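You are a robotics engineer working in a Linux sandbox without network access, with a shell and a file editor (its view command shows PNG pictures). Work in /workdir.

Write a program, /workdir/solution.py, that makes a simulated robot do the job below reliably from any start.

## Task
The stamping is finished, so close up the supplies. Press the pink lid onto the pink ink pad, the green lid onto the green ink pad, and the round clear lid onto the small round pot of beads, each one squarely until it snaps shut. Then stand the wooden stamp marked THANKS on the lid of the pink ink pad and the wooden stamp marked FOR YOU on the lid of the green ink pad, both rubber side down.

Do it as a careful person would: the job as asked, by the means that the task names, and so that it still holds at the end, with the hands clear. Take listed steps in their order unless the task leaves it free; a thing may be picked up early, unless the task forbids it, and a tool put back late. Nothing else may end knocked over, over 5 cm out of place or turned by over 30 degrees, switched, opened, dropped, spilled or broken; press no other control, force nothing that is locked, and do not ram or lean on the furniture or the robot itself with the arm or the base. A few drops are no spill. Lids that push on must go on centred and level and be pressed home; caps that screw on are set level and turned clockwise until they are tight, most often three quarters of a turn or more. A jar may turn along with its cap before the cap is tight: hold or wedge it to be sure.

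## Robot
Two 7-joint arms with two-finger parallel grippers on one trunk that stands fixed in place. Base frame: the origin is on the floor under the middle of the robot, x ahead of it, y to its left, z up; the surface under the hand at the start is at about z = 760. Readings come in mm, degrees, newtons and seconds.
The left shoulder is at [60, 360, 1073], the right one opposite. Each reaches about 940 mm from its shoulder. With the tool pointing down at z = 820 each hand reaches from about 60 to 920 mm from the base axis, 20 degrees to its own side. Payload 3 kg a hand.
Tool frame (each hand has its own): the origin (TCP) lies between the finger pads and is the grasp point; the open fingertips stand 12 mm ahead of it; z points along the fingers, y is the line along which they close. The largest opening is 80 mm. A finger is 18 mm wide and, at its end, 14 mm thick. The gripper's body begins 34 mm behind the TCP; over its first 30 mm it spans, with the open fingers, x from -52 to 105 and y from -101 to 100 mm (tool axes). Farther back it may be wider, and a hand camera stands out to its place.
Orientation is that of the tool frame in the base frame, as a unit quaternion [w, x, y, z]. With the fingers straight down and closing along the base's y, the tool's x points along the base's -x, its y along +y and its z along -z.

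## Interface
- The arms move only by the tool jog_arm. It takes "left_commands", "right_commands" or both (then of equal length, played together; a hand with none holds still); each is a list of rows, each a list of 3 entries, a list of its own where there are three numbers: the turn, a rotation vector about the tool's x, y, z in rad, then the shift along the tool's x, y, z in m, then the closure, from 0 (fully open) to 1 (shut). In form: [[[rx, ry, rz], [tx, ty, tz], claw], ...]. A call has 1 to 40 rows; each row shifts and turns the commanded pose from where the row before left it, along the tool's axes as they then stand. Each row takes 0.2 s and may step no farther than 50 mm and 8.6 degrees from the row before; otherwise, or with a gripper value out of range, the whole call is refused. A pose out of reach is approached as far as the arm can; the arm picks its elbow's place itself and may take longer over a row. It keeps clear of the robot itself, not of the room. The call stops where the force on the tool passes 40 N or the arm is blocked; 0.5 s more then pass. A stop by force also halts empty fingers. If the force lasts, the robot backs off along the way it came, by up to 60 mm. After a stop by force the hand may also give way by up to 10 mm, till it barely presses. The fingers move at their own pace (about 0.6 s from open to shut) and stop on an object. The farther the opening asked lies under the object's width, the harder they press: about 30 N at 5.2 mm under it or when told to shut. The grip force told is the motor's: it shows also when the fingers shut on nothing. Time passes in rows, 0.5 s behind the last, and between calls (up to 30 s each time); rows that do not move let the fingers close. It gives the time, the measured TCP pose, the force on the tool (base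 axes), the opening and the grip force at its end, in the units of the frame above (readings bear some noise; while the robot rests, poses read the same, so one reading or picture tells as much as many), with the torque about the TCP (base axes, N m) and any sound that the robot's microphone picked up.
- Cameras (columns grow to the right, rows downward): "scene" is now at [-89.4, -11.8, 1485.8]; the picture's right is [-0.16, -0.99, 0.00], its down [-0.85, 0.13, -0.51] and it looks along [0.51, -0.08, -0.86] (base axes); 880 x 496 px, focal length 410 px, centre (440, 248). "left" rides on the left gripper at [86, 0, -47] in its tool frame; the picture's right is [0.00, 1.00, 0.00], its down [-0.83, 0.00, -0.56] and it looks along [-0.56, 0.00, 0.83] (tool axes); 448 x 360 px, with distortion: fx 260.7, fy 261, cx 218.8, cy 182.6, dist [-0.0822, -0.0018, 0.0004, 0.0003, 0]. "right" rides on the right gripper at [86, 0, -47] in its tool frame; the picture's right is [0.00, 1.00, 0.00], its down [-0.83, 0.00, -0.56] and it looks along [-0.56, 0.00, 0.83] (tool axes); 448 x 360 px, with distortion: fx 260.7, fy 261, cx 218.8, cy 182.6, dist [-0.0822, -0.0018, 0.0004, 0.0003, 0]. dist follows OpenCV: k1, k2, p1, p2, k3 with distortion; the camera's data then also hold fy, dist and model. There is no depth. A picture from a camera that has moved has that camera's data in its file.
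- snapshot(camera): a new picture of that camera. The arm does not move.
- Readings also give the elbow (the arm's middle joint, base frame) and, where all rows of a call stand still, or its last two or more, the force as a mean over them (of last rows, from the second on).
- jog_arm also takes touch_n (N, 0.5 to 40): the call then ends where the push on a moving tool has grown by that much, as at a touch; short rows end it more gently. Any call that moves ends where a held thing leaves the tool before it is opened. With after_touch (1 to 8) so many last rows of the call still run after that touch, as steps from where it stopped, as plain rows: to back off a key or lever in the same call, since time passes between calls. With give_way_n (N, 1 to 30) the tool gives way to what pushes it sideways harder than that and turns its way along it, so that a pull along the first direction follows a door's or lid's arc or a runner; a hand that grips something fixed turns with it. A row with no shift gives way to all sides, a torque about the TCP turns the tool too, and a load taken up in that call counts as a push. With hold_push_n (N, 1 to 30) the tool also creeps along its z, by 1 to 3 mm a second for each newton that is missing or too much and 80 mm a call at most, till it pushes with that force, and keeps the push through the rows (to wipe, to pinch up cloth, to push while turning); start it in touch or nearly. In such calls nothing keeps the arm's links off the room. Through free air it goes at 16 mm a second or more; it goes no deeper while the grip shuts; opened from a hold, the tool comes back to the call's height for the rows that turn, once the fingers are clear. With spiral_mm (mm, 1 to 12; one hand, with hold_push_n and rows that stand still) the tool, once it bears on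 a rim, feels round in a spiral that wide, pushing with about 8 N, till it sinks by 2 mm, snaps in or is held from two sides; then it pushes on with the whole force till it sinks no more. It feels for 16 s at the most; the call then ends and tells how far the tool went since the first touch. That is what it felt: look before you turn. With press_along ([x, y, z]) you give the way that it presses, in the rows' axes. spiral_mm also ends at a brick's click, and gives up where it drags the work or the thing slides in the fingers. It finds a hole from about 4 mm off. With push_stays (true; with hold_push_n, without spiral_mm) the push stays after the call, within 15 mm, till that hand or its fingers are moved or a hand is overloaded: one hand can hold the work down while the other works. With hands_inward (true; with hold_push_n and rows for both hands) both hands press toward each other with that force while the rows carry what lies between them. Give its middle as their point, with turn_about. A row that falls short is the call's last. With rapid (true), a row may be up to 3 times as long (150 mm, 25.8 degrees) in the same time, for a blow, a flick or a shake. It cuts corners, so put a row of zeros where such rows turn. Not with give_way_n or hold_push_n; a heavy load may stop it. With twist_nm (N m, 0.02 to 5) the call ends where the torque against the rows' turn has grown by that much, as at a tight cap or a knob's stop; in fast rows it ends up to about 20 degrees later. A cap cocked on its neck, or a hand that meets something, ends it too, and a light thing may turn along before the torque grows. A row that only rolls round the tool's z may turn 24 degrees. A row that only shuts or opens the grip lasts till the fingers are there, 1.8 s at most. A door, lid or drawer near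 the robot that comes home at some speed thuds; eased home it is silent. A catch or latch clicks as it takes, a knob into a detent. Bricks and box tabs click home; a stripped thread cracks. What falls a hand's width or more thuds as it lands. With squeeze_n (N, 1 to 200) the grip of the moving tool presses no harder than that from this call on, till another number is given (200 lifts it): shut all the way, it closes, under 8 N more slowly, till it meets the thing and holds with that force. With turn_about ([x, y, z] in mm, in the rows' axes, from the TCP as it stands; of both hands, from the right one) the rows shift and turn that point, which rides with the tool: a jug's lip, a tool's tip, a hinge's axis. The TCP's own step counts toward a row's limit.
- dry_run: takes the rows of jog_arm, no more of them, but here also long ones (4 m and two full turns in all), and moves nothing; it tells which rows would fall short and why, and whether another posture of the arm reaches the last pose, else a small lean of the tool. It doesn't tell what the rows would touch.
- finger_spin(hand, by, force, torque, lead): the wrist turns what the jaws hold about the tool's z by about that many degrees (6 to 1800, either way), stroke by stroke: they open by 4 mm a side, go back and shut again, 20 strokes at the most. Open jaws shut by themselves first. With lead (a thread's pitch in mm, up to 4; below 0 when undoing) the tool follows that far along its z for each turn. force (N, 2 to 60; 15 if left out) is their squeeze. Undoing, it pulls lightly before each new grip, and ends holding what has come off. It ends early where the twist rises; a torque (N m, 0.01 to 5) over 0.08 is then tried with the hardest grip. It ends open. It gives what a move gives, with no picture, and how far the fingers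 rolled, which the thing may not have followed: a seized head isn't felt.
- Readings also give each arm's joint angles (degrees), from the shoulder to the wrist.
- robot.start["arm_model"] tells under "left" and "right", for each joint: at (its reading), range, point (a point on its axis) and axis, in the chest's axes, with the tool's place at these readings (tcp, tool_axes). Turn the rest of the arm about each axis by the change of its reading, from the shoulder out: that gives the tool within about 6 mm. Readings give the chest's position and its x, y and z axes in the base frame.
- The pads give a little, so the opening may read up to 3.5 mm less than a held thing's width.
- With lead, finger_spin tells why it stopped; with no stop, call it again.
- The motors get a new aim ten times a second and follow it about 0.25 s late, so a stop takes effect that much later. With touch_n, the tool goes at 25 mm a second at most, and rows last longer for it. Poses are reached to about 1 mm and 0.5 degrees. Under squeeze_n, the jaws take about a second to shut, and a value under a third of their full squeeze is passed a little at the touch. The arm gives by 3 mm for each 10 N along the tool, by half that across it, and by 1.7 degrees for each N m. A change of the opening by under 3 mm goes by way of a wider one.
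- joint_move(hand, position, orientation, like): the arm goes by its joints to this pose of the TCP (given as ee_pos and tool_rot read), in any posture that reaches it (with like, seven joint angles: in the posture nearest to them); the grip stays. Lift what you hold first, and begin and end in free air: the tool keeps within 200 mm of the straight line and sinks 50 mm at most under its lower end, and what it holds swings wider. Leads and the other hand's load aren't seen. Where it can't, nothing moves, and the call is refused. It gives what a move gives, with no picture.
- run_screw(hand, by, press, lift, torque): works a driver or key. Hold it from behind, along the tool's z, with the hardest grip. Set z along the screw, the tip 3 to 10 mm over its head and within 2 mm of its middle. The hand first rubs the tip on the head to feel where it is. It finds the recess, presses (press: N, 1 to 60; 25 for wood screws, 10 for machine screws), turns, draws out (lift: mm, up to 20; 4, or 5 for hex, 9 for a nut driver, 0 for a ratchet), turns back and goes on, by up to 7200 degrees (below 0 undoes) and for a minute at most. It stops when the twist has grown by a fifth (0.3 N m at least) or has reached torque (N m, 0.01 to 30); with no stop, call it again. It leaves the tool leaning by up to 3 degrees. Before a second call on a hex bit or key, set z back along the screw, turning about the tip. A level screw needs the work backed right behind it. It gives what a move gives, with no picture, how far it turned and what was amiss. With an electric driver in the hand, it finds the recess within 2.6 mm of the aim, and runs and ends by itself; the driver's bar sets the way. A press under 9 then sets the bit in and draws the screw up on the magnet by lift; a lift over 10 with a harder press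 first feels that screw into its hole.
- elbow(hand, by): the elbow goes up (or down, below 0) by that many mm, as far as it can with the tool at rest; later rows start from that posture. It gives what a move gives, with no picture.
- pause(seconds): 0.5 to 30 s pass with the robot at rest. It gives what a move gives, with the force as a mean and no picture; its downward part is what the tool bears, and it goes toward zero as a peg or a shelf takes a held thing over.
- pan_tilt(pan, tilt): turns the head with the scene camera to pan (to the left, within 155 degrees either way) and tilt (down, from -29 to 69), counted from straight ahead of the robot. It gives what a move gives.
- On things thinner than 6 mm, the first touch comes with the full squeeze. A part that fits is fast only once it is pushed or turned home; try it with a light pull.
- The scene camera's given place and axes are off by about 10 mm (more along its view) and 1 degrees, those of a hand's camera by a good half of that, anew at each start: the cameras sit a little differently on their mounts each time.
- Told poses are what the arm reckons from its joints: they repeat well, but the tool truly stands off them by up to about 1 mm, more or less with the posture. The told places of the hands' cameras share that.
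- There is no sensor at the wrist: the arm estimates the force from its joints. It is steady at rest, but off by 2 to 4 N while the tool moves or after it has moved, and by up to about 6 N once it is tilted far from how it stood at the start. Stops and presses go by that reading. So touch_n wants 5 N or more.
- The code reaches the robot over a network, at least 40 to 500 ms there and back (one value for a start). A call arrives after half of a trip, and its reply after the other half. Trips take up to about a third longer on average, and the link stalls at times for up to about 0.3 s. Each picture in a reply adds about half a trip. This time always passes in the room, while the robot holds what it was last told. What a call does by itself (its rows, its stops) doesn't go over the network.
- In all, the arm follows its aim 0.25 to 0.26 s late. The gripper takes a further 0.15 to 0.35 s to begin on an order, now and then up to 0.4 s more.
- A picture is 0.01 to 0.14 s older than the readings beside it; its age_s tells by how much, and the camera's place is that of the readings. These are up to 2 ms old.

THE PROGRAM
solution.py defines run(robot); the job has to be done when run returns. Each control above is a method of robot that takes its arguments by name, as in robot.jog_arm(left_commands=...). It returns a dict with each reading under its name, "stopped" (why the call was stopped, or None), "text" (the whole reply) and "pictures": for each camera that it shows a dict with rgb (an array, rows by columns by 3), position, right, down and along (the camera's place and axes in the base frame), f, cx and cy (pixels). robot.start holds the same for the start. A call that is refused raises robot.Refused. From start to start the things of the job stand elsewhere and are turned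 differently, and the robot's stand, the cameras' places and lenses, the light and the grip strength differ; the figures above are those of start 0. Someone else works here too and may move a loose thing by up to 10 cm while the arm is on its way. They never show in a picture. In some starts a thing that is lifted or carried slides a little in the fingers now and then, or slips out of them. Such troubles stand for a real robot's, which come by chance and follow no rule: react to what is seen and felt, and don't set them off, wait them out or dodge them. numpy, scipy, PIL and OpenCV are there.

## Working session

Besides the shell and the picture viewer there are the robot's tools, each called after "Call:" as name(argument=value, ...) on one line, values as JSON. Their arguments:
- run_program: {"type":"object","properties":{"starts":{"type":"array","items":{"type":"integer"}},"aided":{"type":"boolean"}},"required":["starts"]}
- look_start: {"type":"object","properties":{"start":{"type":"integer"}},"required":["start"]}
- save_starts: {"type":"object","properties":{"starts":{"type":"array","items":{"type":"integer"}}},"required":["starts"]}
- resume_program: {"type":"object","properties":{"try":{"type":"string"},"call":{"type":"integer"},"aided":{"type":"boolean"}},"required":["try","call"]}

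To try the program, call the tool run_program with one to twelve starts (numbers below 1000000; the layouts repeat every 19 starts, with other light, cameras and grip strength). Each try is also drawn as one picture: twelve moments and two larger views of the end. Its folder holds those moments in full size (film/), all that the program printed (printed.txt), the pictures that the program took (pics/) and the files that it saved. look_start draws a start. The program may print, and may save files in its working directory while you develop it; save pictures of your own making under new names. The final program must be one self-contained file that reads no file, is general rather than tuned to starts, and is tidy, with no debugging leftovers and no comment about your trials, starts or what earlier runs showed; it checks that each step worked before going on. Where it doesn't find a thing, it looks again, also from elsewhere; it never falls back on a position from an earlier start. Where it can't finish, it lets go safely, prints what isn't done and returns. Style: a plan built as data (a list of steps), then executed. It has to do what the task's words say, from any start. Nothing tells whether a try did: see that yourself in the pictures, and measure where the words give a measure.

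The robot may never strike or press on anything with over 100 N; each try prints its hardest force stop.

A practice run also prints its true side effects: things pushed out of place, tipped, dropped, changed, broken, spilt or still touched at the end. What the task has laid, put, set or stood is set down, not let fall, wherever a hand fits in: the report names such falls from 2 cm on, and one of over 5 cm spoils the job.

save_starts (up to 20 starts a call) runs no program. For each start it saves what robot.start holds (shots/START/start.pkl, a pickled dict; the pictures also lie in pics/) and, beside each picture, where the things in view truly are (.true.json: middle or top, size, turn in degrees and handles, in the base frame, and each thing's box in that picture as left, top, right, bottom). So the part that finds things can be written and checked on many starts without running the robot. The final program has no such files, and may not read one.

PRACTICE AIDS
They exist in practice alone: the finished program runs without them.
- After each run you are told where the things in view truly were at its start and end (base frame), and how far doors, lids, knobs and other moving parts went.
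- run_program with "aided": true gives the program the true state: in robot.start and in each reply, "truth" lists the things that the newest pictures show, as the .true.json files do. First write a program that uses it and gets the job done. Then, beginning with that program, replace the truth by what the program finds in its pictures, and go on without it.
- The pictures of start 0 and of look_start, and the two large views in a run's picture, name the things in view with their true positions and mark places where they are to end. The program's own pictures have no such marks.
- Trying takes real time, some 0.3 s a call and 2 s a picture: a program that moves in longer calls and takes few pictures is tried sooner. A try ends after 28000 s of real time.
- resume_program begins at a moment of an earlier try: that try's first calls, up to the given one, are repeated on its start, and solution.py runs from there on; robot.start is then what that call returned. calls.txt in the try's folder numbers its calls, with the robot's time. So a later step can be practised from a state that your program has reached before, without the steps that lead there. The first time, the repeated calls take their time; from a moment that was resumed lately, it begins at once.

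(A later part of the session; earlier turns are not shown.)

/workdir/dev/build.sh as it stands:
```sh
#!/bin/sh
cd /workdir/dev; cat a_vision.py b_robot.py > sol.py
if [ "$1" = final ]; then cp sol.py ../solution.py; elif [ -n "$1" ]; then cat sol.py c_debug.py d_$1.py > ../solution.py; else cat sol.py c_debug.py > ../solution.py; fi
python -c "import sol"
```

Call:
run_program(starts=[7,10,11,12], aided=true)

```text
start 7: the program ran to its end; ended at 1005 s after 462 calls; force stops 1, the hardest at 40 N; side effects: none; picture: runs/015_start7/film.png
truly, at the start (base frame, mm): ink pad middle [622.0, 79.0, 767.0], turned -54.0 degrees; ink pad middle [583.0, -80.0, 767.0], turned 62.0 degrees; bead pot middle [551.0, 355.0, 773.0], turned -66.0 degrees; rubber stamp middle [549.0, -278.0, 773.0], turned 99.0 degrees; ink pad lid middle [480.0, 50.0, 764.0], turned -90.0 degrees; rubber stamp middle [491.0, -449.0, 773.0], turned 169.0 degrees; ink pad lid middle [480.0, -110.0, 764.0], turned -90.0 degrees; bone folder middle [779.0, 143.0, 768.0], turned -148.0 degrees; flowered gift box lid middle [739.0, 338.0, 784.0], turned to -0.0 degrees (shut 0.0, open 135.0); flowered gift box middle [741.0, 338.0, 774.0], turned -79.0 degrees; ball stylus middle [809.0, 118.0, 770.0], turned -164.0 degrees; grid pad middle [820.0, 252.0, 762.0], turned -90.0 degrees; bead pot lid middle [477.0, 200.0, 763.0], turned -90.0 degrees; paper piercer middle [832.0, 284.0, 770.0], turned -64.0 degrees; finished gift middle [896.0, 208.0, 782.0], turned -132.0 degrees; ribbon middle [800.0, 387.0, 771.0], its own corners [[770.0, 402.0, 776.0], [770.0, 402.0, 767.0], [781.0, 357.0, 767.0], [780.0, 357.0, 776.0]], 13% lying open
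truly, at the end (base frame, mm): ink pad middle [622.0, 78.0, 767.0], turned -54.0 degrees; ink pad middle [583.0, -80.0, 767.0], turned 62.0 degrees; bead pot middle [536.0, 356.0, 773.0], turned -80.0 degrees; rubber stamp middle [622.0, 78.0, 790.0], turned 126.0 degrees; ink pad lid middle [622.0, 78.0, 773.0], turned -54.0 degrees; rubber stamp middle [584.0, -80.0, 790.0], turned -118.0 degrees; ink pad lid middle [583.0, -80.0, 773.0], turned -118.0 degrees; chipboard tag middle [715.0, 650.0, 761.0], turned -82.0 degrees; chipboard tag middle [790.0, 660.0, 761.0], turned -96.0 degrees; heat tile middle [750.0, -510.0, 763.0], turned -90.0 degrees; bead pot lid middle [536.0, 359.0, 784.0], turned -180.0 degrees; score board middle [750.0, 854.0, 767.0], turned -90.0 degrees; powdered tag middle [705.0, -375.0, 761.0], turned -85.0 degrees; chipboard tag middle [865.0, 640.0, 761.0], turned -78.0 degrees; flowered gift box lid middle [739.0, 338.0, 784.0], turned to -0.0 degrees (shut 0.0, open 135.0)
truly, parts that move: flowered gift box lid turns from 0 (shut) to 135 (open) degrees: -0 at the start, -0 to -0 on the way, -0 at the end; top small drawer cabinet drawer slides from 0 (shut) to 315 (open) mm: 0 at the start, 0 to 0 on the way, 0 at the end; second small drawer cabinet drawer slides from 0 (shut) to 315 (open) mm: 0 at the start, 0 to 0 on the way, 0 at the end
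pink lid: test drop
pink lid: it slipped out of the fingers
green lid: test drop
clear lid: test drop
clear lid: the fingers did not close on the clear lid
THANKS stamp: the right arm does not reach [651.  81. 827.]
THANKS stamp: it slipped out of the fingers
FOR YOU stamp: it slipped out of the fingers
All three lids are shut and both stamps stand on their pads.

start 10: the program ran to its end; ended at 1255 s after 615 calls; force stops 0; side effects: none; picture: runs/015_start10/film.png
truly, at the start (base frame, mm): ink pad middle [578.0, 74.0, 767.0], turned 150.0 degrees; ink pad middle [615.0, -296.0, 767.0], turned -96.0 degrees; bead pot middle [614.0, 360.0, 773.0], turned 109.0 degrees; rubber stamp middle [415.0, -238.0, 773.0], turned -90.0 degrees; ink pad lid middle [480.0, 50.0, 764.0], turned -90.0 degrees; rubber stamp middle [424.0, -464.0, 773.0], turned -44.0 degrees; ink pad lid middle [480.0, -110.0, 764.0], turned -90.0 degrees; bead pot lid middle [477.0, 200.0, 763.0], turned -90.0 degrees; bone folder middle [779.0, 143.0, 768.0], turned -148.0 degrees; flowered gift box lid middle [739.0, 338.0, 784.0], turned to -0.0 degrees (shut 0.0, open 135.0); powdered tag middle [705.0, -375.0, 761.0], turned -85.0 degrees; ball stylus middle [809.0, 118.0, 770.0], turned -164.0 degrees; flowered gift box middle [741.0, 338.0, 774.0], turned -79.0 degrees; grid pad middle [820.0, 252.0, 762.0], turned -90.0 degrees; paper piercer middle [832.0, 284.0, 770.0], turned -64.0 degrees; peach paper sheet middle [745.0, -150.0, 760.0], its own corners [[667.0, -48.0, 761.0], [675.0, -258.0, 760.0], [823.0, -253.0, 760.0], [815.0, -43.0, 760.0]], 100% lying open
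truly, at the end (base frame, mm): ink pad middle [578.0, 73.0, 767.0], turned 150.0 degrees; ink pad middle [614.0, -296.0, 767.0], turned -97.0 degrees; bead pot middle [615.0, 360.0, 773.0], turned 109.0 degrees; rubber stamp middle [580.0, 73.0, 790.0], turned -30.0 degrees; ink pad lid middle [578.0, 73.0, 773.0], turned -30.0 degrees; rubber stamp middle [612.0, -294.0, 790.0], turned 83.0 degrees; ink pad lid middle [614.0, -296.0, 773.0], turned -97.0 degrees; chipboard tag middle [715.0, 650.0, 761.0], turned -82.0 degrees; chipboard tag middle [790.0, 660.0, 761.0], turned -96.0 degrees; heat tile middle [750.0, -510.0, 763.0], turned -90.0 degrees; bead pot lid middle [613.0, 362.0, 784.0], turned -149.0 degrees; score board middle [750.0, 854.0, 767.0], turned -90.0 degrees; powdered tag middle [705.0, -375.0, 761.0], turned -85.0 degrees; chipboard tag middle [865.0, 640.0, 761.0], turned -78.0 degrees; flowered gift box lid middle [739.0, 338.0, 784.0], turned to -0.0 degrees (shut 0.0, open 135.0)
truly, parts that move: flowered gift box lid turns from 0 (shut) to 135 (open) degrees: -0 at the start, -0 to -0 on the way, -0 at the end; top small drawer cabinet drawer slides from 0 (shut) to 315 (open) mm: 0 at the start, 0 to 0 on the way, 0 at the end; second small drawer cabinet drawer slides from 0 (shut) to 315 (open) mm: 0 at the start, 0 to 0 on the way, 0 at the end
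pink lid: test drop
pink lid: it slipped out of the fingers
green lid: it slipped out of the fingers
green lid: it slipped out of the fingers
clear lid: test drop
THANKS stamp: it slipped out of the fingers
FOR YOU stamp: test drop
All three lids are shut and both stamps stand on their pads.

start 11: the program ran to its end; ended at 1222 s after 555 calls; force stops 0; side effects: none; picture: runs/015_start11/film.png
truly, at the start (base frame, mm): ink pad middle [603.0, -9.0, 767.0], turned 161.0 degrees; ink pad middle [611.0, -152.0, 767.0], turned 100.0 degrees; bead pot middle [611.0, 112.0, 773.0], turned 56.0 degrees; rubber stamp middle [613.0, -363.0, 773.0], turned -129.0 degrees; ink pad lid middle [480.0, 50.0, 764.0], turned -90.0 degrees; rubber stamp middle [546.0, -433.0, 773.0], turned -157.0 degrees; ink pad lid middle [480.0, -110.0, 764.0], turned -90.0 degrees; bead pot lid middle [477.0, 200.0, 763.0], turned -90.0 degrees; flowered gift box lid middle [739.0, 338.0, 784.0], turned to -0.0 degrees (shut 0.0, open 135.0); bone folder middle [779.0, 144.0, 768.0], turned -148.0 degrees; powdered tag middle [705.0, -375.0, 761.0], turned -85.0 degrees; flowered gift box middle [741.0, 338.0, 774.0], turned -79.0 degrees; peach paper sheet middle [745.0, -150.0, 760.0], its own corners [[667.0, -48.0, 761.0], [675.0, -258.0, 760.0], [823.0, -252.0, 760.0], [815.0, -42.0, 760.0]], 100% lying open; ball stylus middle [809.0, 118.0, 770.0], turned -164.0 degrees; grid pad middle [820.0, 252.0, 762.0], turned -90.0 degrees; paper piercer middle [832.0, 284.0, 770.0], turned -64.0 degrees
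truly, at the end (base frame, mm): ink pad middle [603.0, -8.0, 767.0], turned 160.0 degrees; ink pad middle [611.0, -152.0, 767.0], turned 101.0 degrees; bead pot middle [612.0, 111.0, 773.0], turned 56.0 degrees; rubber stamp middle [602.0, -8.0, 790.0], turned 160.0 degrees; ink pad lid middle [603.0, -8.0, 773.0], turned -20.0 degrees; rubber stamp middle [610.0, -153.0, 790.0], turned -79.0 degrees; ink pad lid middle [611.0, -152.0, 773.0], turned -79.0 degrees; chipboard tag middle [715.0, 650.0, 761.0], turned -82.0 degrees; chipboard tag middle [790.0, 660.0, 761.0], turned -96.0 degrees; heat tile middle [750.0, -510.0, 763.0], turned -90.0 degrees; score board middle [750.0, 854.0, 767.0], turned -90.0 degrees; powdered tag middle [705.0, -375.0, 761.0], turned -85.0 degrees; chipboard tag middle [865.0, 640.0, 761.0], turned -78.0 degrees; flowered gift box lid middle [739.0, 338.0, 784.0], turned to -0.0 degrees (shut 0.0, open 135.0)
truly, parts that move: flowered gift box lid turns from 0 (shut) to 135 (open) degrees: -0 at the start, -0 to -0 on the way, -0 at the end; top small drawer cabinet drawer slides from 0 (shut) to 315 (open) mm: 0 at the start, 0 to 0 on the way, 0 at the end; second small drawer cabinet drawer slides from 0 (shut) to 315 (open) mm: 0 at the start, 0 to 0 on the way, 0 at the end; lilac gift box lid turns from 0 (shut) to 135 (open) degrees: -0 at the start, -0 to -0 on the way, -0 at the end
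pink lid: test drop
green lid: test drop
clear lid: test drop
THANKS stamp: test drop
FOR YOU stamp: test drop
All three lids are shut and both stamps stand on their pads.

start 12: the program ran to its end; ended at 1346 s after 571 calls; force stops 1, the hardest at 40 N; side effects: none; picture: runs/015_start12/film.png
truly, at the start (base frame, mm): ink pad middle [578.0, 133.0, 767.0], turned -82.0 degrees; ink pad middle [548.0, -4.0, 767.0], turned 157.0 degrees; bead pot middle [556.0, 410.0, 773.0], turned 118.0 degrees; rubber stamp middle [551.0, -205.0, 773.0], turned -61.0 degrees; ink pad lid middle [430.0, 100.0, 764.0], turned -90.0 degrees; rubber stamp middle [415.0, -236.0, 773.0], turned 54.0 degrees; ink pad lid middle [430.0, -60.0, 764.0], turned -90.0 degrees; bead pot lid middle [427.0, 250.0, 763.0], turned -90.0 degrees; peach paper sheet middle [695.0, -100.0, 760.0], its own corners [[617.0, 2.0, 761.0], [625.0, -208.0, 760.0], [773.0, -202.0, 760.0], [765.0, 7.0, 760.0]], 100% lying open; powdered tag middle [655.0, -325.0, 761.0], turned -85.0 degrees; flowered gift box lid middle [689.0, 388.0, 784.0], turned to -0.0 degrees (shut 0.0, open 135.0); bone folder middle [729.0, 193.0, 768.0], turned -148.0 degrees; flowered gift box middle [691.0, 388.0, 774.0], turned -79.0 degrees; ball stylus middle [759.0, 168.0, 770.0], turned -164.0 degrees; grid pad middle [770.0, 302.0, 762.0], turned -90.0 degrees; glue stick middle [840.0, -230.0, 808.0], turned -90.0 degrees
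truly, at the end (base frame, mm): ink pad middle [578.0, 132.0, 767.0], turned -82.0 degrees; ink pad middle [548.0, -4.0, 767.0], turned 157.0 degrees; bead pot middle [557.0, 409.0, 773.0], turned 118.0 degrees; rubber stamp middle [578.0, 132.0, 790.0], turned -82.0 degrees; ink pad lid middle [578.0, 132.0, 773.0], turned -83.0 degrees; rubber stamp middle [547.0, -3.0, 790.0], turned 157.0 degrees; ink pad lid middle [548.0, -4.0, 773.0], turned -23.0 degrees; chipboard tag middle [665.0, 700.0, 761.0], turned -82.0 degrees; chipboard tag middle [740.0, 710.0, 761.0], turned -96.0 degrees; bead pot lid middle [557.0, 406.0, 784.0], turned -1.0 degrees; heat tile middle [700.0, -460.0, 763.0], turned -90.0 degrees; chipboard tag middle [815.0, 690.0, 761.0], turned -78.0 degrees; score board middle [700.0, 904.0, 767.0], turned -90.0 degrees; flowered gift box lid middle [689.0, 388.0, 784.0], turned to -0.0 degrees (shut 0.0, open 135.0); peach ribbon spool middle [752.0, 437.0, 771.0], turned -90.0 degrees; flowered gift box middle [691.0, 388.0, 774.0], turned -79.0 degrees
truly, parts that move: flowered gift box lid turns from 0 (shut) to 135 (open) degrees: -0 at the start, -0 to -0 on the way, -0 at the end; top small drawer cabinet drawer slides from 0 (shut) to 315 (open) mm: 0 at the start, 0 to 0 on the way, 0 at the end; second small drawer cabinet drawer slides from 0 (shut) to 315 (open) mm: 0 at the start, 0 to 0 on the way, 0 at the end
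pink lid: test drop
pink lid: it slipped out of the fingers
green lid: it slipped out of the fingers
clear lid: test drop
THANKS stamp: test drop
FOR YOU stamp: test drop
FOR YOU stamp: it slipped out of the fingers
All three lids are shut and both stamps stand on their pads.
```

```bash
cd /workdir; for s in 7 12; do echo == $s; grep -n -B9 -A6 "passed its limit" runs/015_start$s/log.txt | cut -c1-220; done; grep -n -B6 -A3 "does not reach" runs/015_start7/log.txt | cut -c1-320
```

```text
== 7
93- TESTDROP clear lid [31.1 24.4]
94-clear lid: test drop
95- v53 #234 H156 beapot 0.87 551 355 0.0 t0; clelid 0.79 584 377 10.9 t18
96- v57 spots False 24
97-ROUTE clear lid {'righting': False} (('left', -65, 0, 1), 63, 6.7, -2.1) [ 490.5  229.5  773.3 -125.     0.     0. ] t=509
98- v58 confirm clear lid [584.1 377.  771.1] y-81.9 t17.8 TRUE [579.0, 379.0, 780.0] -81.0 t30
99-   home [ 574.2  385.8  812.4 -144.9    4.1   17.4] err [ 0.8  0.2 -0.1  0.3  0.4  0.1] j [ -41.   26.   34.  141.    0.    5. -157.]
100-   #253 l [579.4, 381.1, 792.0] F [0.8, -2.9, 0.6] w 76.6 8  
101-   #254 l [580.7, 381.0, 787.9] F [1.0, -2.0, 0.4] w 76.6 7 touch 
102:   #255 l [583.5, 381.6, 797.3] F [2.6, -4.0, 5.7] w 15.6 None the force on the tool passed its limit at 40 N (the readings 
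103-clear lid: the fingers did not close on the clear lid
104- v59 #261 H155 beapot 0.86 537 354 0.0 t0; clelid 0.50 575 353 13.6 t29
105- v63 spots False 24
106-ROUTE clear lid {'righting': False} (('left', 90, 0, 1), 63, 5.6, -6.9) [490.5 229.5 773.3 -60.    0.    0. ] t=566
107- v64 confirm clear lid [575.4 351.6 773.2] y-96.7 t28.8 TRUE [574.0, 353.0, 780.0] -99.0 t30
108-   home [596.  348.7 811.1  -6.2  28.8   0.9] err [ 0.8 -0.1  0.1 -0.1 -0.1 -0. ] j [-13.  37.  17. 105. -14.  69.   5.]
== 12
91-   #234 l [549.1, -3.3, 782.9] F [-1.1, -1.1, 1.1] w 59.4 22 touch snap
92- v54 #239 H157 grelid 0.97 548 -5 9.3 t0
93-STEP green lid True t=524
94- v55 #242 H155 clelid 1.01 429 251 1.7 t0
95- v56 #244 H155 beapot 0.85 556 410 0.0 t0
96-ROUTE clear lid {} (('left', -40, 0, 1), 63, 7.0, -1.3) [ 555.8  410.4  794.3 -128.9    0.     0. ] t=538
97- v57 confirm clear lid [429.8 251.5 760. ] y-89.3 t0.0 TRUE [427.0, 250.0, 763.0] -90.0 t0
98-   home [ 429.8  251.5  803.3 -129.3   -0.     0. ] err [ 0.2  0.3  0.5 -0.2  0.2 -0.2] j [  -3.   11.   16.  158.  -15.   12. -102.]
99-   #253 l [430.2, 252.4, 781.8] F [0.8, -1.3, 0.2] w 77.4 8  
100:   #254 l [430.1, 251.5, 772.3] F [0.2, 0.4, -0.4] w 77.4 7 the force on the tool passed its limit at 40 N (the readings 
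101- picked [ 430.3  251.5  773.4 -129.4    0.2   -0.2] 61.2 held [  0.4   0.  -13.4]
102- v58 inhand [  1.9   0.4 -14.8] y41.2 t2.4
103- TESTDROP clear lid [-53.  14.]
104-clear lid: test drop
105- v59 #264 H156 beapot 0.88 556 411 0.0 t0; clelid 0.46 503 422 12.8 t25
106- v63 spots False 24
134-   #333 r [550.5, -277.7, 786.0] F [-2.6, 2.2, 0.7] w 41.6 8  
135-   #334 r [550.7, -277.6, 777.9] F [-2.2, 0.7, 1.0] w 41.6 7  
136- picked [ 550.7 -277.6  777.9   98.4   -0.2   -0. ] 27.7 held [  0.4   0.  -17.9]
137-   TEXT #337 [30.3, 80.1, 21.3, 22.7, -18.8, 101.9, -83.7] ['right hand out of reach, approached as far as the arm can: row 18 (row 18: the arm is stretched; short by 5.0 mm and 1.0 degrees)']
138-   TEXT #338 [30.4, 80.4, 21.3, 22.1, -18.9, 102.2, -83.7] ['right hand out of reach, approached as far as the arm can: row 1 (row 1: the arm is stretched; short by 12.0 mm and 1.0 degrees)']
139-   TEXT #339 [29.6, 78.0, 21.3, 26.8, -18.7, 100.2, -83.5] ['right hand out of reach, approached as far as the arm can: row 1 (row 1: the arm is stretched; short by 12.0 mm and 1.0 degrees)']
140:THANKS stamp: the right arm does not reach [651.  81. 827.]
141-   #341 r [549.6, -278.0, 786.7] F [0.3, 2.9, 1.2] w 27.7 7  
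142-   #342 r [550.1, -277.4, 777.7] F [0.2, 1.9, 1.0] w 27.7 6 touch 
143- v74 #346 H155 THAamp 0.84 551 -277 1.2 t0
```

```bash
cd /workdir/dev && ./build.sh final && cmp sol.py ../solution.py && grep -n -i "truth\|pickle\|open(\|debug" ../solution.py; md5sum ../solution.py
```

```text
0f5a73e93fc6e3e505fd0eec06863bed  ../solution.py
```

Call:
run_program(starts=[100,101,102,103,104,105,106,107,108,109])

```text
start 100: the program ran to its end; ended at 465 s after 220 calls; force stops 0; side effects: none; picture: runs/016_start100/film.png
truly, at the start (base frame, mm): ink pad middle [526.0, 124.0, 767.0], turned -82.0 degrees; ink pad middle [545.0, -10.0, 767.0], turned 171.0 degrees; bead pot middle [580.0, 273.0, 773.0], turned 15.0 degrees; rubber stamp middle [515.0, -381.0, 773.0], turned -18.0 degrees; ink pad lid middle [430.0, 100.0, 764.0], turned -90.0 degrees; rubber stamp middle [575.0, -285.0, 773.0], turned 63.0 degrees; ink pad lid middle [430.0, -60.0, 764.0], turned -90.0 degrees; bead pot lid middle [427.0, 250.0, 763.0], turned -90.0 degrees; flowered gift box lid middle [689.0, 388.0, 784.0], turned to -0.0 degrees (shut 0.0, open 135.0); bone folder middle [729.0, 194.0, 768.0], turned -148.0 degrees; flowered gift box middle [691.0, 388.0, 774.0], turned -79.0 degrees; ball stylus middle [759.0, 168.0, 770.0], turned -164.0 degrees; grid pad middle [770.0, 302.0, 762.0], turned -90.0 degrees; peach paper sheet middle [695.0, -100.0, 760.0], its own corners [[617.0, 2.0, 761.0], [625.0, -208.0, 760.0], [773.0, -202.0, 760.0], [765.0, 8.0, 760.0]], 100% lying open; paper piercer middle [782.0, 334.0, 770.0], turned -64.0 degrees; powdered tag middle [655.0, -325.0, 761.0], turned -85.0 degrees
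truly, at the end (base frame, mm): ink pad middle [526.0, 124.0, 767.0], turned -82.0 degrees; ink pad middle [544.0, -9.0, 767.0], turned 171.0 degrees; bead pot middle [585.0, 271.0, 773.0], turned 18.0 degrees; rubber stamp middle [525.0, 123.0, 790.0], turned 98.0 degrees; ink pad lid middle [526.0, 124.0, 773.0], turned -82.0 degrees; rubber stamp middle [544.0, -10.0, 790.0], turned -9.0 degrees; ink pad lid middle [544.0, -9.0, 773.0], turned -9.0 degrees; chipboard tag middle [665.0, 700.0, 761.0], turned -82.0 degrees; chipboard tag middle [740.0, 710.0, 761.0], turned -96.0 degrees; heat tile middle [700.0, -460.0, 763.0], turned -90.0 degrees; chipboard tag middle [815.0, 690.0, 761.0], turned -78.0 degrees; score board middle [700.0, 904.0, 767.0], turned -90.0 degrees; flowered gift box lid middle [689.0, 388.0, 784.0], turned to -0.0 degrees (shut 0.0, open 135.0); peach ribbon spool middle [752.0, 437.0, 771.0], turned -90.0 degrees; flowered gift box middle [691.0, 388.0, 774.0], turned -79.0 degrees; chipboard tag middle [840.0, 830.0, 761.0], turned -94.0 degrees
truly, parts that move: flowered gift box lid turns from 0 (shut) to 135 (open) degrees: -0 at the start, -0 to -0 on the way, -0 at the end; top small drawer cabinet drawer slides from 0 (shut) to 315 (open) mm: 0 at the start, 0 to 0 on the way, 0 at the end; second small drawer cabinet drawer slides from 0 (shut) to 315 (open) mm: 0 at the start, 0 to 0 on the way, 0 at the end
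All three lids are shut and both stamps stand on their pads.

start 101: the program ran to its end; ended at 413 s after 211 calls; force stops 0; side effects: none; picture: runs/016_start101/film.png
truly, at the start (base frame, mm): ink pad middle [480.0, 281.0, 767.0], turned -4.0 degrees; ink pad middle [533.0, -80.0, 767.0], turned -177.0 degrees; bead pot middle [527.0, 419.0, 773.0], turned -139.0 degrees; rubber stamp middle [511.0, -445.0, 773.0], turned -85.0 degrees; ink pad lid middle [430.0, 50.0, 764.0], turned -90.0 degrees; rubber stamp middle [480.0, -224.0, 773.0], turned 135.0 degrees; ink pad lid middle [430.0, -110.0, 764.0], turned -90.0 degrees; peach paper sheet middle [695.0, -150.0, 760.0], its own corners [[617.0, -48.0, 761.0], [625.0, -258.0, 760.0], [773.0, -252.0, 760.0], [765.0, -43.0, 760.0]], 100% lying open; bead pot lid middle [427.0, 200.0, 763.0], turned -90.0 degrees; powdered tag middle [655.0, -375.0, 761.0], turned -85.0 degrees; glue stick middle [840.0, -280.0, 808.0], turned -90.0 degrees; flowered gift box lid middle [689.0, 338.0, 784.0], turned to -0.0 degrees (shut 0.0, open 135.0); flowered gift box middle [691.0, 338.0, 774.0], turned -79.0 degrees; bone folder middle [729.0, 143.0, 768.0], turned -148.0 degrees; grid pad middle [770.0, 252.0, 762.0], turned -90.0 degrees; heat tile middle [700.0, -510.0, 763.0], turned -90.0 degrees
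truly, at the end (base frame, mm): ink pad middle [479.0, 281.0, 767.0], turned -4.0 degrees; ink pad middle [534.0, -80.0, 767.0], turned -177.0 degrees; bead pot middle [528.0, 419.0, 773.0], turned -139.0 degrees; rubber stamp middle [478.0, 280.0, 790.0], turned -4.0 degrees; ink pad lid middle [479.0, 281.0, 773.0], turned -4.0 degrees; rubber stamp middle [532.0, -80.0, 790.0], turned -178.0 degrees; ink pad lid middle [534.0, -80.0, 773.0], turned -178.0 degrees; chipboard tag middle [665.0, 650.0, 761.0], turned -82.0 degrees; bead pot lid middle [525.0, 419.0, 784.0], turned -90.0 degrees; chipboard tag middle [740.0, 660.0, 761.0], turned -96.0 degrees; heat tile middle [700.0, -510.0, 763.0], turned -90.0 degrees; score board middle [700.0, 854.0, 767.0], turned -90.0 degrees; chipboard tag middle [815.0, 640.0, 761.0], turned -78.0 degrees; powdered tag middle [655.0, -375.0, 761.0], turned -85.0 degrees; chipboard tag middle [840.0, 780.0, 761.0], turned -94.0 degrees; flowered gift box lid middle [689.0, 338.0, 784.0], turned to -0.0 degrees (shut 0.0, open 135.0)
truly, parts that move: flowered gift box lid turns from 0 (shut) to 135 (open) degrees: -0 at the start, -0 to -0 on the way, -0 at the end; top small drawer cabinet drawer slides from 0 (shut) to 315 (open) mm: 0 at the start, 0 to 0 on the way, 0 at the end; second small drawer cabinet drawer slides from 0 (shut) to 315 (open) mm: 0 at the start, 0 to 0 on the way, 0 at the end
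All three lids are shut and both stamps stand on their pads.

start 102: the program ran to its end; ended at 511 s after 222 calls; force stops 0; side effects: none; picture: runs/016_start102/film.png
truly, at the start (base frame, mm): ink pad middle [622.0, 79.0, 767.0], turned -54.0 degrees; ink pad middle [583.0, -80.0, 767.0], turned 62.0 degrees; bead pot middle [551.0, 355.0, 773.0], turned -66.0 degrees; rubber stamp middle [549.0, -278.0, 773.0], turned 99.0 degrees; ink pad lid middle [480.0, 50.0, 764.0], turned -90.0 degrees; rubber stamp middle [491.0, -449.0, 773.0], turned 169.0 degrees; ink pad lid middle [480.0, -110.0, 764.0], turned -90.0 degrees; bead pot lid middle [477.0, 200.0, 763.0], turned -90.0 degrees; peach paper sheet middle [745.0, -150.0, 760.0], its own corners [[667.0, -48.0, 761.0], [675.0, -258.0, 760.0], [823.0, -253.0, 760.0], [815.0, -43.0, 760.0]], 100% lying open; flowered gift box lid middle [739.0, 338.0, 784.0], turned to -0.0 degrees (shut 0.0, open 135.0); bone folder middle [779.0, 143.0, 768.0], turned -148.0 degrees; powdered tag middle [705.0, -375.0, 761.0], turned -85.0 degrees; flowered gift box middle [741.0, 338.0, 774.0], turned -79.0 degrees; ball stylus middle [809.0, 118.0, 770.0], turned -164.0 degrees; grid pad middle [820.0, 252.0, 762.0], turned -90.0 degrees; paper piercer middle [832.0, 284.0, 770.0], turned -64.0 degrees
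truly, at the end (base frame, mm): ink pad middle [622.0, 79.0, 767.0], turned -54.0 degrees; ink pad middle [585.0, -79.0, 767.0], turned 62.0 degrees; bead pot middle [551.0, 354.0, 773.0], turned -66.0 degrees; rubber stamp middle [624.0, 79.0, 790.0], turned 126.0 degrees; ink pad lid middle [622.0, 79.0, 773.0], turned -54.0 degrees; rubber stamp middle [586.0, -79.0, 790.0], turned -118.0 degrees; ink pad lid middle [585.0, -79.0, 773.0], turned -118.0 degrees; chipboard tag middle [715.0, 650.0, 761.0], turned -82.0 degrees; chipboard tag middle [790.0, 660.0, 761.0], turned -96.0 degrees; heat tile middle [750.0, -510.0, 763.0], turned -90.0 degrees; bead pot lid middle [549.0, 354.0, 784.0], turned -90.0 degrees; score board middle [750.0, 854.0, 767.0], turned -90.0 degrees; powdered tag middle [705.0, -375.0, 761.0], turned -85.0 degrees; chipboard tag middle [865.0, 640.0, 761.0], turned -78.0 degrees; flowered gift box lid middle [739.0, 338.0, 784.0], turned to -0.0 degrees (shut 0.0, open 135.0)
truly, parts that move: flowered gift box lid turns from 0 (shut) to 135 (open) degrees: -0 at the start, -0 to -0 on the way, -0 at the end; top small drawer cabinet drawer slides from 0 (shut) to 315 (open) mm: 0 at the start, 0 to 0 on the way, 0 at the end; second small drawer cabinet drawer slides from 0 (shut) to 315 (open) mm: 0 at the start, 0 to 0 on the way, 0 at the end
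THANKS stamp: the THANKS stamp is no longer where it was
All three lids are shut and both stamps stand on their pads.

start 103: the program ran to its end; ended at 429 s after 217 calls; force stops 0; side effects: none; picture: runs/016_start103/film.png
truly, at the start (base frame, mm): ink pad middle [520.0, 37.0, 767.0], turned 62.0 degrees; ink pad middle [431.0, -272.0, 767.0], turned -77.0 degrees; bead pot middle [560.0, 455.0, 773.0], turned -36.0 degrees; rubber stamp middle [536.0, -305.0, 773.0], turned -101.0 degrees; ink pad lid middle [430.0, 100.0, 764.0], turned -90.0 degrees; rubber stamp middle [540.0, -159.0, 773.0], turned -164.0 degrees; ink pad lid middle [430.0, -60.0, 764.0], turned -90.0 degrees; flowered gift box lid middle [689.0, 388.0, 784.0], turned to -0.0 degrees (shut 0.0, open 135.0); flowered gift box middle [691.0, 388.0, 774.0], turned -79.0 degrees; bone folder middle [729.0, 193.0, 768.0], turned -148.0 degrees; bead pot lid middle [427.0, 250.0, 763.0], turned -90.0 degrees; grid pad middle [770.0, 302.0, 762.0], turned -90.0 degrees; paper piercer middle [782.0, 334.0, 770.0], turned -64.0 degrees; ball stylus middle [759.0, 168.0, 770.0], turned -164.0 degrees; ribbon middle [750.0, 437.0, 771.0], its own corners [[720.0, 452.0, 776.0], [720.0, 452.0, 767.0], [731.0, 407.0, 767.0], [730.0, 407.0, 776.0]], 13% lying open; peach ribbon spool middle [752.0, 437.0, 771.0], turned -90.0 degrees
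truly, at the end (base frame, mm): ink pad middle [519.0, 37.0, 767.0], turned 62.0 degrees; ink pad middle [431.0, -272.0, 767.0], turned -77.0 degrees; bead pot middle [562.0, 452.0, 773.0], turned -34.0 degrees; rubber stamp middle [517.0, 36.0, 790.0], turned -118.0 degrees; ink pad lid middle [519.0, 37.0, 773.0], turned -118.0 degrees; rubber stamp middle [429.0, -273.0, 790.0], turned -77.0 degrees; ink pad lid middle [431.0, -272.0, 773.0], turned -77.0 degrees; chipboard tag middle [665.0, 700.0, 761.0], turned -82.0 degrees; bead pot lid middle [559.0, 452.0, 784.0], turned -90.0 degrees; chipboard tag middle [740.0, 710.0, 761.0], turned -96.0 degrees; heat tile middle [700.0, -460.0, 763.0], turned -90.0 degrees; chipboard tag middle [815.0, 690.0, 761.0], turned -78.0 degrees; score board middle [700.0, 904.0, 767.0], turned -90.0 degrees; flowered gift box lid middle [689.0, 388.0, 784.0], turned to -0.0 degrees (shut 0.0, open 135.0); peach ribbon spool middle [752.0, 437.0, 771.0], turned -90.0 degrees; flowered gift box middle [691.0, 388.0, 774.0], turned -79.0 degrees
truly, parts that move: flowered gift box lid turns from 0 (shut) to 135 (open) degrees: -0 at the start, -0 to -0 on the way, -0 at the end; top small drawer cabinet drawer slides from 0 (shut) to 315 (open) mm: 0 at the start, 0 to 0 on the way, 0 at the end; second small drawer cabinet drawer slides from 0 (shut) to 315 (open) mm: 0 at the start, 0 to 0 on the way, 0 at the end
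All three lids are shut and both stamps stand on their pads.

start 104: the program ran to its end; ended at 429 s after 213 calls; force stops 0; side effects: none; picture: runs/016_start104/film.png
truly, at the start (base frame, mm): ink pad middle [576.0, 15.0, 767.0], turned -34.0 degrees; ink pad middle [547.0, -270.0, 767.0], turned 110.0 degrees; bead pot middle [586.0, 171.0, 773.0], turned -109.0 degrees; rubber stamp middle [634.0, -292.0, 773.0], turned -129.0 degrees; ink pad lid middle [480.0, 0.0, 764.0], turned -90.0 degrees; rubber stamp middle [515.0, -515.0, 773.0], turned -108.0 degrees; ink pad lid middle [480.0, -160.0, 764.0], turned -90.0 degrees; bead pot lid middle [477.0, 150.0, 763.0], turned -90.0 degrees; powdered tag middle [705.0, -425.0, 761.0], turned -85.0 degrees; flowered gift box lid middle [739.0, 288.0, 784.0], turned to -0.0 degrees (shut 0.0, open 135.0); peach paper sheet middle [745.0, -200.0, 760.0], its own corners [[667.0, -98.0, 761.0], [675.0, -308.0, 760.0], [823.0, -302.0, 760.0], [815.0, -92.0, 760.0]], 100% lying open; flowered gift box middle [741.0, 288.0, 774.0], turned -79.0 degrees; bone folder middle [779.0, 94.0, 768.0], turned -148.0 degrees; ball stylus middle [809.0, 68.0, 770.0], turned -164.0 degrees; grid pad middle [820.0, 202.0, 762.0], turned -90.0 degrees; heat tile middle [750.0, -560.0, 763.0], turned -90.0 degrees
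truly, at the end (base frame, mm): ink pad middle [575.0, 14.0, 767.0], turned -34.0 degrees; ink pad middle [546.0, -270.0, 767.0], turned 110.0 degrees; bead pot middle [586.0, 170.0, 773.0], turned -109.0 degrees; rubber stamp middle [574.0, 15.0, 790.0], turned -34.0 degrees; ink pad lid middle [575.0, 14.0, 773.0], turned -34.0 degrees; rubber stamp middle [546.0, -269.0, 790.0], turned -70.0 degrees; ink pad lid middle [546.0, -270.0, 773.0], turned -70.0 degrees; chipboard tag middle [715.0, 600.0, 761.0], turned -82.0 degrees; heat tile middle [750.0, -560.0, 763.0], turned -90.0 degrees; score board middle [750.0, 804.0, 767.0], turned -90.0 degrees; chipboard tag middle [790.0, 610.0, 761.0], turned -96.0 degrees; powdered tag middle [705.0, -425.0, 761.0], turned -85.0 degrees; chipboard tag middle [865.0, 590.0, 761.0], turned -78.0 degrees; chipboard tag middle [890.0, 730.0, 761.0], turned -94.0 degrees
truly, parts that move: flowered gift box lid turns from 0 (shut) to 135 (open) degrees: -0 at the start, -0 to -0 on the way, -0 at the end; top small drawer cabinet drawer slides from 0 (shut) to 315 (open) mm: 0 at the start, 0 to 0 on the way, 0 at the end; second small drawer cabinet drawer slides from 0 (shut) to 315 (open) mm: 0 at the start, 0 to 0 on the way, 0 at the end
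All three lids are shut and both stamps stand on their pads.

start 105: the program ran to its end; ended at 494 s after 212 calls; force stops 0; side effects: none; picture: runs/016_start105/film.png
truly, at the start (base frame, mm): ink pad middle [578.0, 74.0, 767.0], turned 150.0 degrees; ink pad middle [615.0, -296.0, 767.0], turned -96.0 degrees; bead pot middle [614.0, 360.0, 773.0], turned 109.0 degrees; rubber stamp middle [415.0, -238.0, 773.0], turned -90.0 degrees; ink pad lid middle [480.0, 50.0, 764.0], turned -90.0 degrees; rubber stamp middle [424.0, -464.0, 773.0], turned -44.0 degrees; ink pad lid middle [480.0, -110.0, 764.0], turned -90.0 degrees; bead pot lid middle [477.0, 200.0, 763.0], turned -90.0 degrees; flowered gift box lid middle [739.0, 338.0, 784.0], turned to -0.0 degrees (shut 0.0, open 135.0); bone folder middle [779.0, 143.0, 768.0], turned -148.0 degrees; flowered gift box middle [741.0, 338.0, 774.0], turned -79.0 degrees; ball stylus middle [809.0, 118.0, 770.0], turned -164.0 degrees; powdered tag middle [705.0, -375.0, 761.0], turned -85.0 degrees; grid pad middle [820.0, 252.0, 762.0], turned -90.0 degrees; paper piercer middle [832.0, 284.0, 770.0], turned -64.0 degrees; ribbon middle [800.0, 387.0, 771.0], its own corners [[770.0, 402.0, 776.0], [770.0, 402.0, 767.0], [781.0, 357.0, 767.0], [780.0, 357.0, 776.0]], 13% lying open
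truly, at the end (base frame, mm): ink pad middle [578.0, 74.0, 767.0], turned 150.0 degrees; ink pad middle [615.0, -296.0, 767.0], turned -96.0 degrees; bead pot middle [614.0, 360.0, 773.0], turned 109.0 degrees; rubber stamp middle [577.0, 74.0, 790.0], turned -30.0 degrees; ink pad lid middle [578.0, 74.0, 773.0], turned -30.0 degrees; rubber stamp middle [615.0, -297.0, 790.0], turned -97.0 degrees; ink pad lid middle [615.0, -296.0, 773.0], turned -96.0 degrees; chipboard tag middle [715.0, 650.0, 761.0], turned -82.0 degrees; chipboard tag middle [790.0, 660.0, 761.0], turned -96.0 degrees; heat tile middle [750.0, -510.0, 763.0], turned -90.0 degrees; bead pot lid middle [612.0, 358.0, 784.0], turned -60.0 degrees; score board middle [750.0, 854.0, 767.0], turned -90.0 degrees; powdered tag middle [705.0, -375.0, 761.0], turned -85.0 degrees; chipboard tag middle [865.0, 640.0, 761.0], turned -78.0 degrees; flowered gift box lid middle [739.0, 338.0, 784.0], turned to -0.0 degrees (shut 0.0, open 135.0)
truly, parts that move: flowered gift box lid turns from 0 (shut) to 135 (open) degrees: -0 at the start, -0 to -0 on the way, -0 at the end; top small drawer cabinet drawer slides from 0 (shut) to 315 (open) mm: 0 at the start, 0 to 0 on the way, 0 at the end; second small drawer cabinet drawer slides from 0 (shut) to 315 (open) mm: 0 at the start, 0 to 0 on the way, 0 at the end
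All three lids are shut and both stamps stand on their pads.

start 106: the program ran to its end; ended at 399 s after 209 calls; force stops 0; side effects: none; picture: runs/016_start106/film.png
truly, at the start (base frame, mm): ink pad middle [603.0, -9.0, 767.0], turned 161.0 degrees; ink pad middle [611.0, -152.0, 767.0], turned 100.0 degrees; bead pot middle [611.0, 112.0, 773.0], turned 56.0 degrees; rubber stamp middle [613.0, -363.0, 773.0], turned -130.0 degrees; ink pad lid middle [480.0, 50.0, 764.0], turned -90.0 degrees; rubber stamp middle [546.0, -433.0, 773.0], turned -157.0 degrees; ink pad lid middle [480.0, -110.0, 764.0], turned -90.0 degrees; bone folder middle [779.0, 143.0, 768.0], turned -148.0 degrees; flowered gift box lid middle [739.0, 338.0, 784.0], turned to -0.0 degrees (shut 0.0, open 135.0); bead pot lid middle [477.0, 200.0, 763.0], turned -90.0 degrees; flowered gift box middle [741.0, 338.0, 774.0], turned -79.0 degrees; ball stylus middle [809.0, 118.0, 770.0], turned -164.0 degrees; grid pad middle [820.0, 252.0, 762.0], turned -90.0 degrees; powdered tag middle [705.0, -375.0, 761.0], turned -85.0 degrees; paper piercer middle [832.0, 284.0, 770.0], turned -64.0 degrees; ribbon middle [800.0, 387.0, 771.0], its own corners [[770.0, 402.0, 776.0], [770.0, 402.0, 767.0], [781.0, 357.0, 767.0], [780.0, 357.0, 776.0]], 13% lying open
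truly, at the end (base frame, mm): ink pad middle [603.0, -8.0, 767.0], turned 161.0 degrees; ink pad middle [611.0, -152.0, 767.0], turned 100.0 degrees; bead pot middle [613.0, 110.0, 773.0], turned 56.0 degrees; rubber stamp middle [602.0, -8.0, 790.0], turned 160.0 degrees; ink pad lid middle [603.0, -8.0, 773.0], turned -20.0 degrees; rubber stamp middle [611.0, -152.0, 790.0], turned -79.0 degrees; ink pad lid middle [611.0, -152.0, 773.0], turned -79.0 degrees; chipboard tag middle [715.0, 650.0, 761.0], turned -82.0 degrees; heat tile middle [750.0, -510.0, 763.0], turned -90.0 degrees; chipboard tag middle [790.0, 660.0, 761.0], turned -96.0 degrees; score board middle [750.0, 854.0, 767.0], turned -90.0 degrees; powdered tag middle [705.0, -375.0, 761.0], turned -85.0 degrees; chipboard tag middle [865.0, 640.0, 761.0], turned -78.0 degrees; flowered gift box lid middle [739.0, 338.0, 784.0], turned to -0.0 degrees (shut 0.0, open 135.0)
truly, parts that move: flowered gift box lid turns from 0 (shut) to 135 (open) degrees: -0 at the start, -0 to -0 on the way, -0 at the end; top small drawer cabinet drawer slides from 0 (shut) to 315 (open) mm: 0 at the start, 0 to 0 on the way, 0 at the end; second small drawer cabinet drawer slides from 0 (shut) to 315 (open) mm: 0 at the start, 0 to 0 on the way, 0 at the end
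All three lids are shut and both stamps stand on their pads.

start 107: the program ran to its end; ended at 554 s after 228 calls; force stops 0; side effects: none; picture: runs/016_start107/film.png
truly, at the start (base frame, mm): ink pad middle [578.0, 133.0, 767.0], turned -82.0 degrees; ink pad middle [548.0, -4.0, 767.0], turned 157.0 degrees; bead pot middle [556.0, 410.0, 773.0], turned 118.0 degrees; rubber stamp middle [551.0, -205.0, 773.0], turned -61.0 degrees; ink pad lid middle [430.0, 100.0, 764.0], turned -90.0 degrees; rubber stamp middle [415.0, -236.0, 773.0], turned 54.0 degrees; ink pad lid middle [430.0, -60.0, 764.0], turned -90.0 degrees; bead pot lid middle [427.0, 250.0, 763.0], turned -90.0 degrees; flowered gift box lid middle [689.0, 388.0, 784.0], turned to -0.0 degrees (shut 0.0, open 135.0); flowered gift box middle [691.0, 388.0, 774.0], turned -79.0 degrees; peach paper sheet middle [695.0, -100.0, 760.0], its own corners [[617.0, 2.0, 761.0], [625.0, -208.0, 760.0], [773.0, -202.0, 760.0], [765.0, 7.0, 760.0]], 100% lying open; bone folder middle [729.0, 193.0, 768.0], turned -148.0 degrees; powdered tag middle [655.0, -325.0, 761.0], turned -85.0 degrees; grid pad middle [770.0, 302.0, 762.0], turned -90.0 degrees; ball stylus middle [759.0, 168.0, 770.0], turned -164.0 degrees; ribbon middle [750.0, 437.0, 771.0], its own corners [[720.0, 452.0, 776.0], [720.0, 452.0, 767.0], [731.0, 407.0, 767.0], [730.0, 407.0, 776.0]], 13% lying open
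truly, at the end (base frame, mm): ink pad middle [579.0, 133.0, 767.0], turned -82.0 degrees; ink pad middle [548.0, -4.0, 767.0], turned 157.0 degrees; bead pot middle [556.0, 410.0, 773.0], turned 118.0 degrees; rubber stamp middle [579.0, 132.0, 790.0], turned -83.0 degrees; ink pad lid middle [579.0, 133.0, 773.0], turned -82.0 degrees; rubber stamp middle [548.0, -3.0, 790.0], turned 157.0 degrees; ink pad lid middle [548.0, -4.0, 773.0], turned -23.0 degrees; chipboard tag middle [665.0, 700.0, 761.0], turned -82.0 degrees; chipboard tag middle [740.0, 710.0, 761.0], turned -96.0 degrees; bead pot lid middle [553.0, 410.0, 784.0], turned -90.0 degrees; heat tile middle [700.0, -460.0, 763.0], turned -90.0 degrees; chipboard tag middle [815.0, 690.0, 761.0], turned -78.0 degrees; score board middle [700.0, 904.0, 767.0], turned -90.0 degrees; flowered gift box lid middle [689.0, 388.0, 784.0], turned to -0.0 degrees (shut 0.0, open 135.0); peach ribbon spool middle [752.0, 437.0, 771.0], turned -90.0 degrees; flowered gift box middle [691.0, 388.0, 774.0], turned -79.0 degrees
truly, parts that move: flowered gift box lid turns from 0 (shut) to 135 (open) degrees: -0 at the start, -0 to -0 on the way, -0 at the end; top small drawer cabinet drawer slides from 0 (shut) to 315 (open) mm: 0 at the start, 0 to 0 on the way, 0 at the end; second small drawer cabinet drawer slides from 0 (shut) to 315 (open) mm: 0 at the start, 0 to 0 on the way, 0 at the end
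FOR YOU stamp: the FOR YOU stamp is no longer where it was
All three lids are shut and both stamps stand on their pads.

start 108: the program ran to its end; ended at 500 s after 241 calls; force stops 0; side effects: none; picture: runs/016_start108/film.png
truly, at the start (base frame, mm): ink pad middle [664.0, 289.0, 767.0], turned 79.0 degrees; ink pad middle [608.0, -322.0, 767.0], turned 158.0 degrees; bead pot middle [514.0, 403.0, 773.0], turned -84.0 degrees; rubber stamp middle [664.0, -168.0, 773.0], turned -6.0 degrees; ink pad lid middle [530.0, 50.0, 764.0], turned -90.0 degrees; rubber stamp middle [681.0, -226.0, 773.0], turned -118.0 degrees; ink pad lid middle [530.0, -110.0, 764.0], turned -90.0 degrees; bead pot lid middle [527.0, 200.0, 763.0], turned -90.0 degrees; powdered tag middle [755.0, -375.0, 761.0], turned -85.0 degrees; flowered gift box lid middle [789.0, 338.0, 784.0], turned to -0.0 degrees (shut 0.0, open 135.0); flowered gift box middle [791.0, 338.0, 774.0], turned -79.0 degrees; bone folder middle [829.0, 144.0, 768.0], turned -148.0 degrees; peach paper sheet middle [795.0, -150.0, 760.0], its own corners [[717.0, -48.0, 761.0], [725.0, -258.0, 760.0], [873.0, -252.0, 760.0], [865.0, -42.0, 760.0]], 100% lying open; grid pad middle [870.0, 252.0, 762.0], turned -90.0 degrees; ball stylus middle [859.0, 118.0, 770.0], turned -164.0 degrees; paper piercer middle [882.0, 284.0, 770.0], turned -64.0 degrees
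truly, at the end (base frame, mm): ink pad middle [665.0, 289.0, 767.0], turned 79.0 degrees; ink pad middle [609.0, -322.0, 767.0], turned 159.0 degrees; bead pot middle [516.0, 402.0, 773.0], turned -84.0 degrees; rubber stamp middle [665.0, 288.0, 790.0], turned 79.0 degrees; ink pad lid middle [665.0, 289.0, 773.0], turned -101.0 degrees; rubber stamp middle [609.0, -322.0, 790.0], turned 158.0 degrees; ink pad lid middle [609.0, -322.0, 773.0], turned -22.0 degrees; bead pot lid middle [513.0, 401.0, 784.0], turned -60.0 degrees; chipboard tag middle [765.0, 650.0, 761.0], turned -82.0 degrees; heat tile middle [800.0, -510.0, 763.0], turned -90.0 degrees; chipboard tag middle [840.0, 660.0, 761.0], turned -96.0 degrees; score board middle [800.0, 854.0, 767.0], turned -90.0 degrees; powdered tag middle [755.0, -375.0, 761.0], turned -85.0 degrees
truly, parts that move: flowered gift box lid turns from 0 (shut) to 135 (open) degrees: -0 at the start, -0 to -0 on the way, -0 at the end; top small drawer cabinet drawer slides from 0 (shut) to 315 (open) mm: 0 at the start, 0 to 0 on the way, 0 at the end; second small drawer cabinet drawer slides from 0 (shut) to 315 (open) mm: 0 at the start, 0 to 0 on the way, 0 at the end
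All three lids are shut and both stamps stand on their pads.

start 109: the program ran to its end; ended at 451 s after 225 calls; force stops 0; side effects: none; picture: runs/016_start109/film.png
truly, at the start (base frame, mm): ink pad middle [603.0, 57.0, 767.0], turned 35.0 degrees; ink pad middle [600.0, -200.0, 767.0], turned 104.0 degrees; bead pot middle [550.0, 433.0, 773.0], turned 36.0 degrees; rubber stamp middle [628.0, -349.0, 773.0], turned 1.0 degrees; ink pad lid middle [480.0, 100.0, 764.0], turned -90.0 degrees; rubber stamp middle [505.0, -372.0, 773.0], turned 3.0 degrees; ink pad lid middle [480.0, -60.0, 764.0], turned -90.0 degrees; bead pot lid middle [477.0, 250.0, 763.0], turned -90.0 degrees; bone folder middle [779.0, 193.0, 768.0], turned -148.0 degrees; ball stylus middle [809.0, 168.0, 770.0], turned -164.0 degrees; powdered tag middle [705.0, -325.0, 761.0], turned -85.0 degrees; flowered gift box lid middle [739.0, 388.0, 784.0], turned to -0.0 degrees (shut 0.0, open 135.0); flowered gift box middle [741.0, 388.0, 774.0], turned -79.0 degrees; grid pad middle [820.0, 302.0, 762.0], turned -90.0 degrees; tape runner middle [885.0, 122.0, 773.0], turned 6.0 degrees; paper piercer middle [832.0, 334.0, 770.0], turned -64.0 degrees
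truly, at the end (base frame, mm): ink pad middle [603.0, 57.0, 767.0], turned 36.0 degrees; ink pad middle [600.0, -201.0, 767.0], turned 104.0 degrees; bead pot middle [551.0, 432.0, 773.0], turned 36.0 degrees; rubber stamp middle [601.0, 57.0, 790.0], turned 35.0 degrees; ink pad lid middle [603.0, 57.0, 773.0], turned -145.0 degrees; rubber stamp middle [600.0, -201.0, 790.0], turned -76.0 degrees; ink pad lid middle [600.0, -201.0, 773.0], turned -76.0 degrees; chipboard tag middle [715.0, 700.0, 761.0], turned -82.0 degrees; bead pot lid middle [548.0, 431.0, 784.0], turned -60.0 degrees; chipboard tag middle [790.0, 710.0, 761.0], turned -96.0 degrees; heat tile middle [750.0, -460.0, 763.0], turned -90.0 degrees; score board middle [750.0, 904.0, 767.0], turned -90.0 degrees; flowered gift box lid middle [739.0, 388.0, 784.0], turned to -0.0 degrees (shut 0.0, open 135.0); flowered gift box middle [741.0, 388.0, 774.0], turned -79.0 degrees; chipboard tag middle [865.0, 690.0, 761.0], turned -78.0 degrees; peach ribbon spool middle [802.0, 437.0, 771.0], turned -90.0 degrees
truly, parts that move: flowered gift box lid turns from 0 (shut) to 135 (open) degrees: -0 at the start, -0 to -0 on the way, -0 at the end; top small drawer cabinet drawer slides from 0 (shut) to 315 (open) mm: 0 at the start, 0 to 0 on the way, 0 at the end; second small drawer cabinet drawer slides from 0 (shut) to 315 (open) mm: 0 at the start, 0 to 0 on the way, 0 at the end
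FOR YOU stamp: the FOR YOU stamp is no longer where it was
All three lids are shut and both stamps stand on their pads.
```

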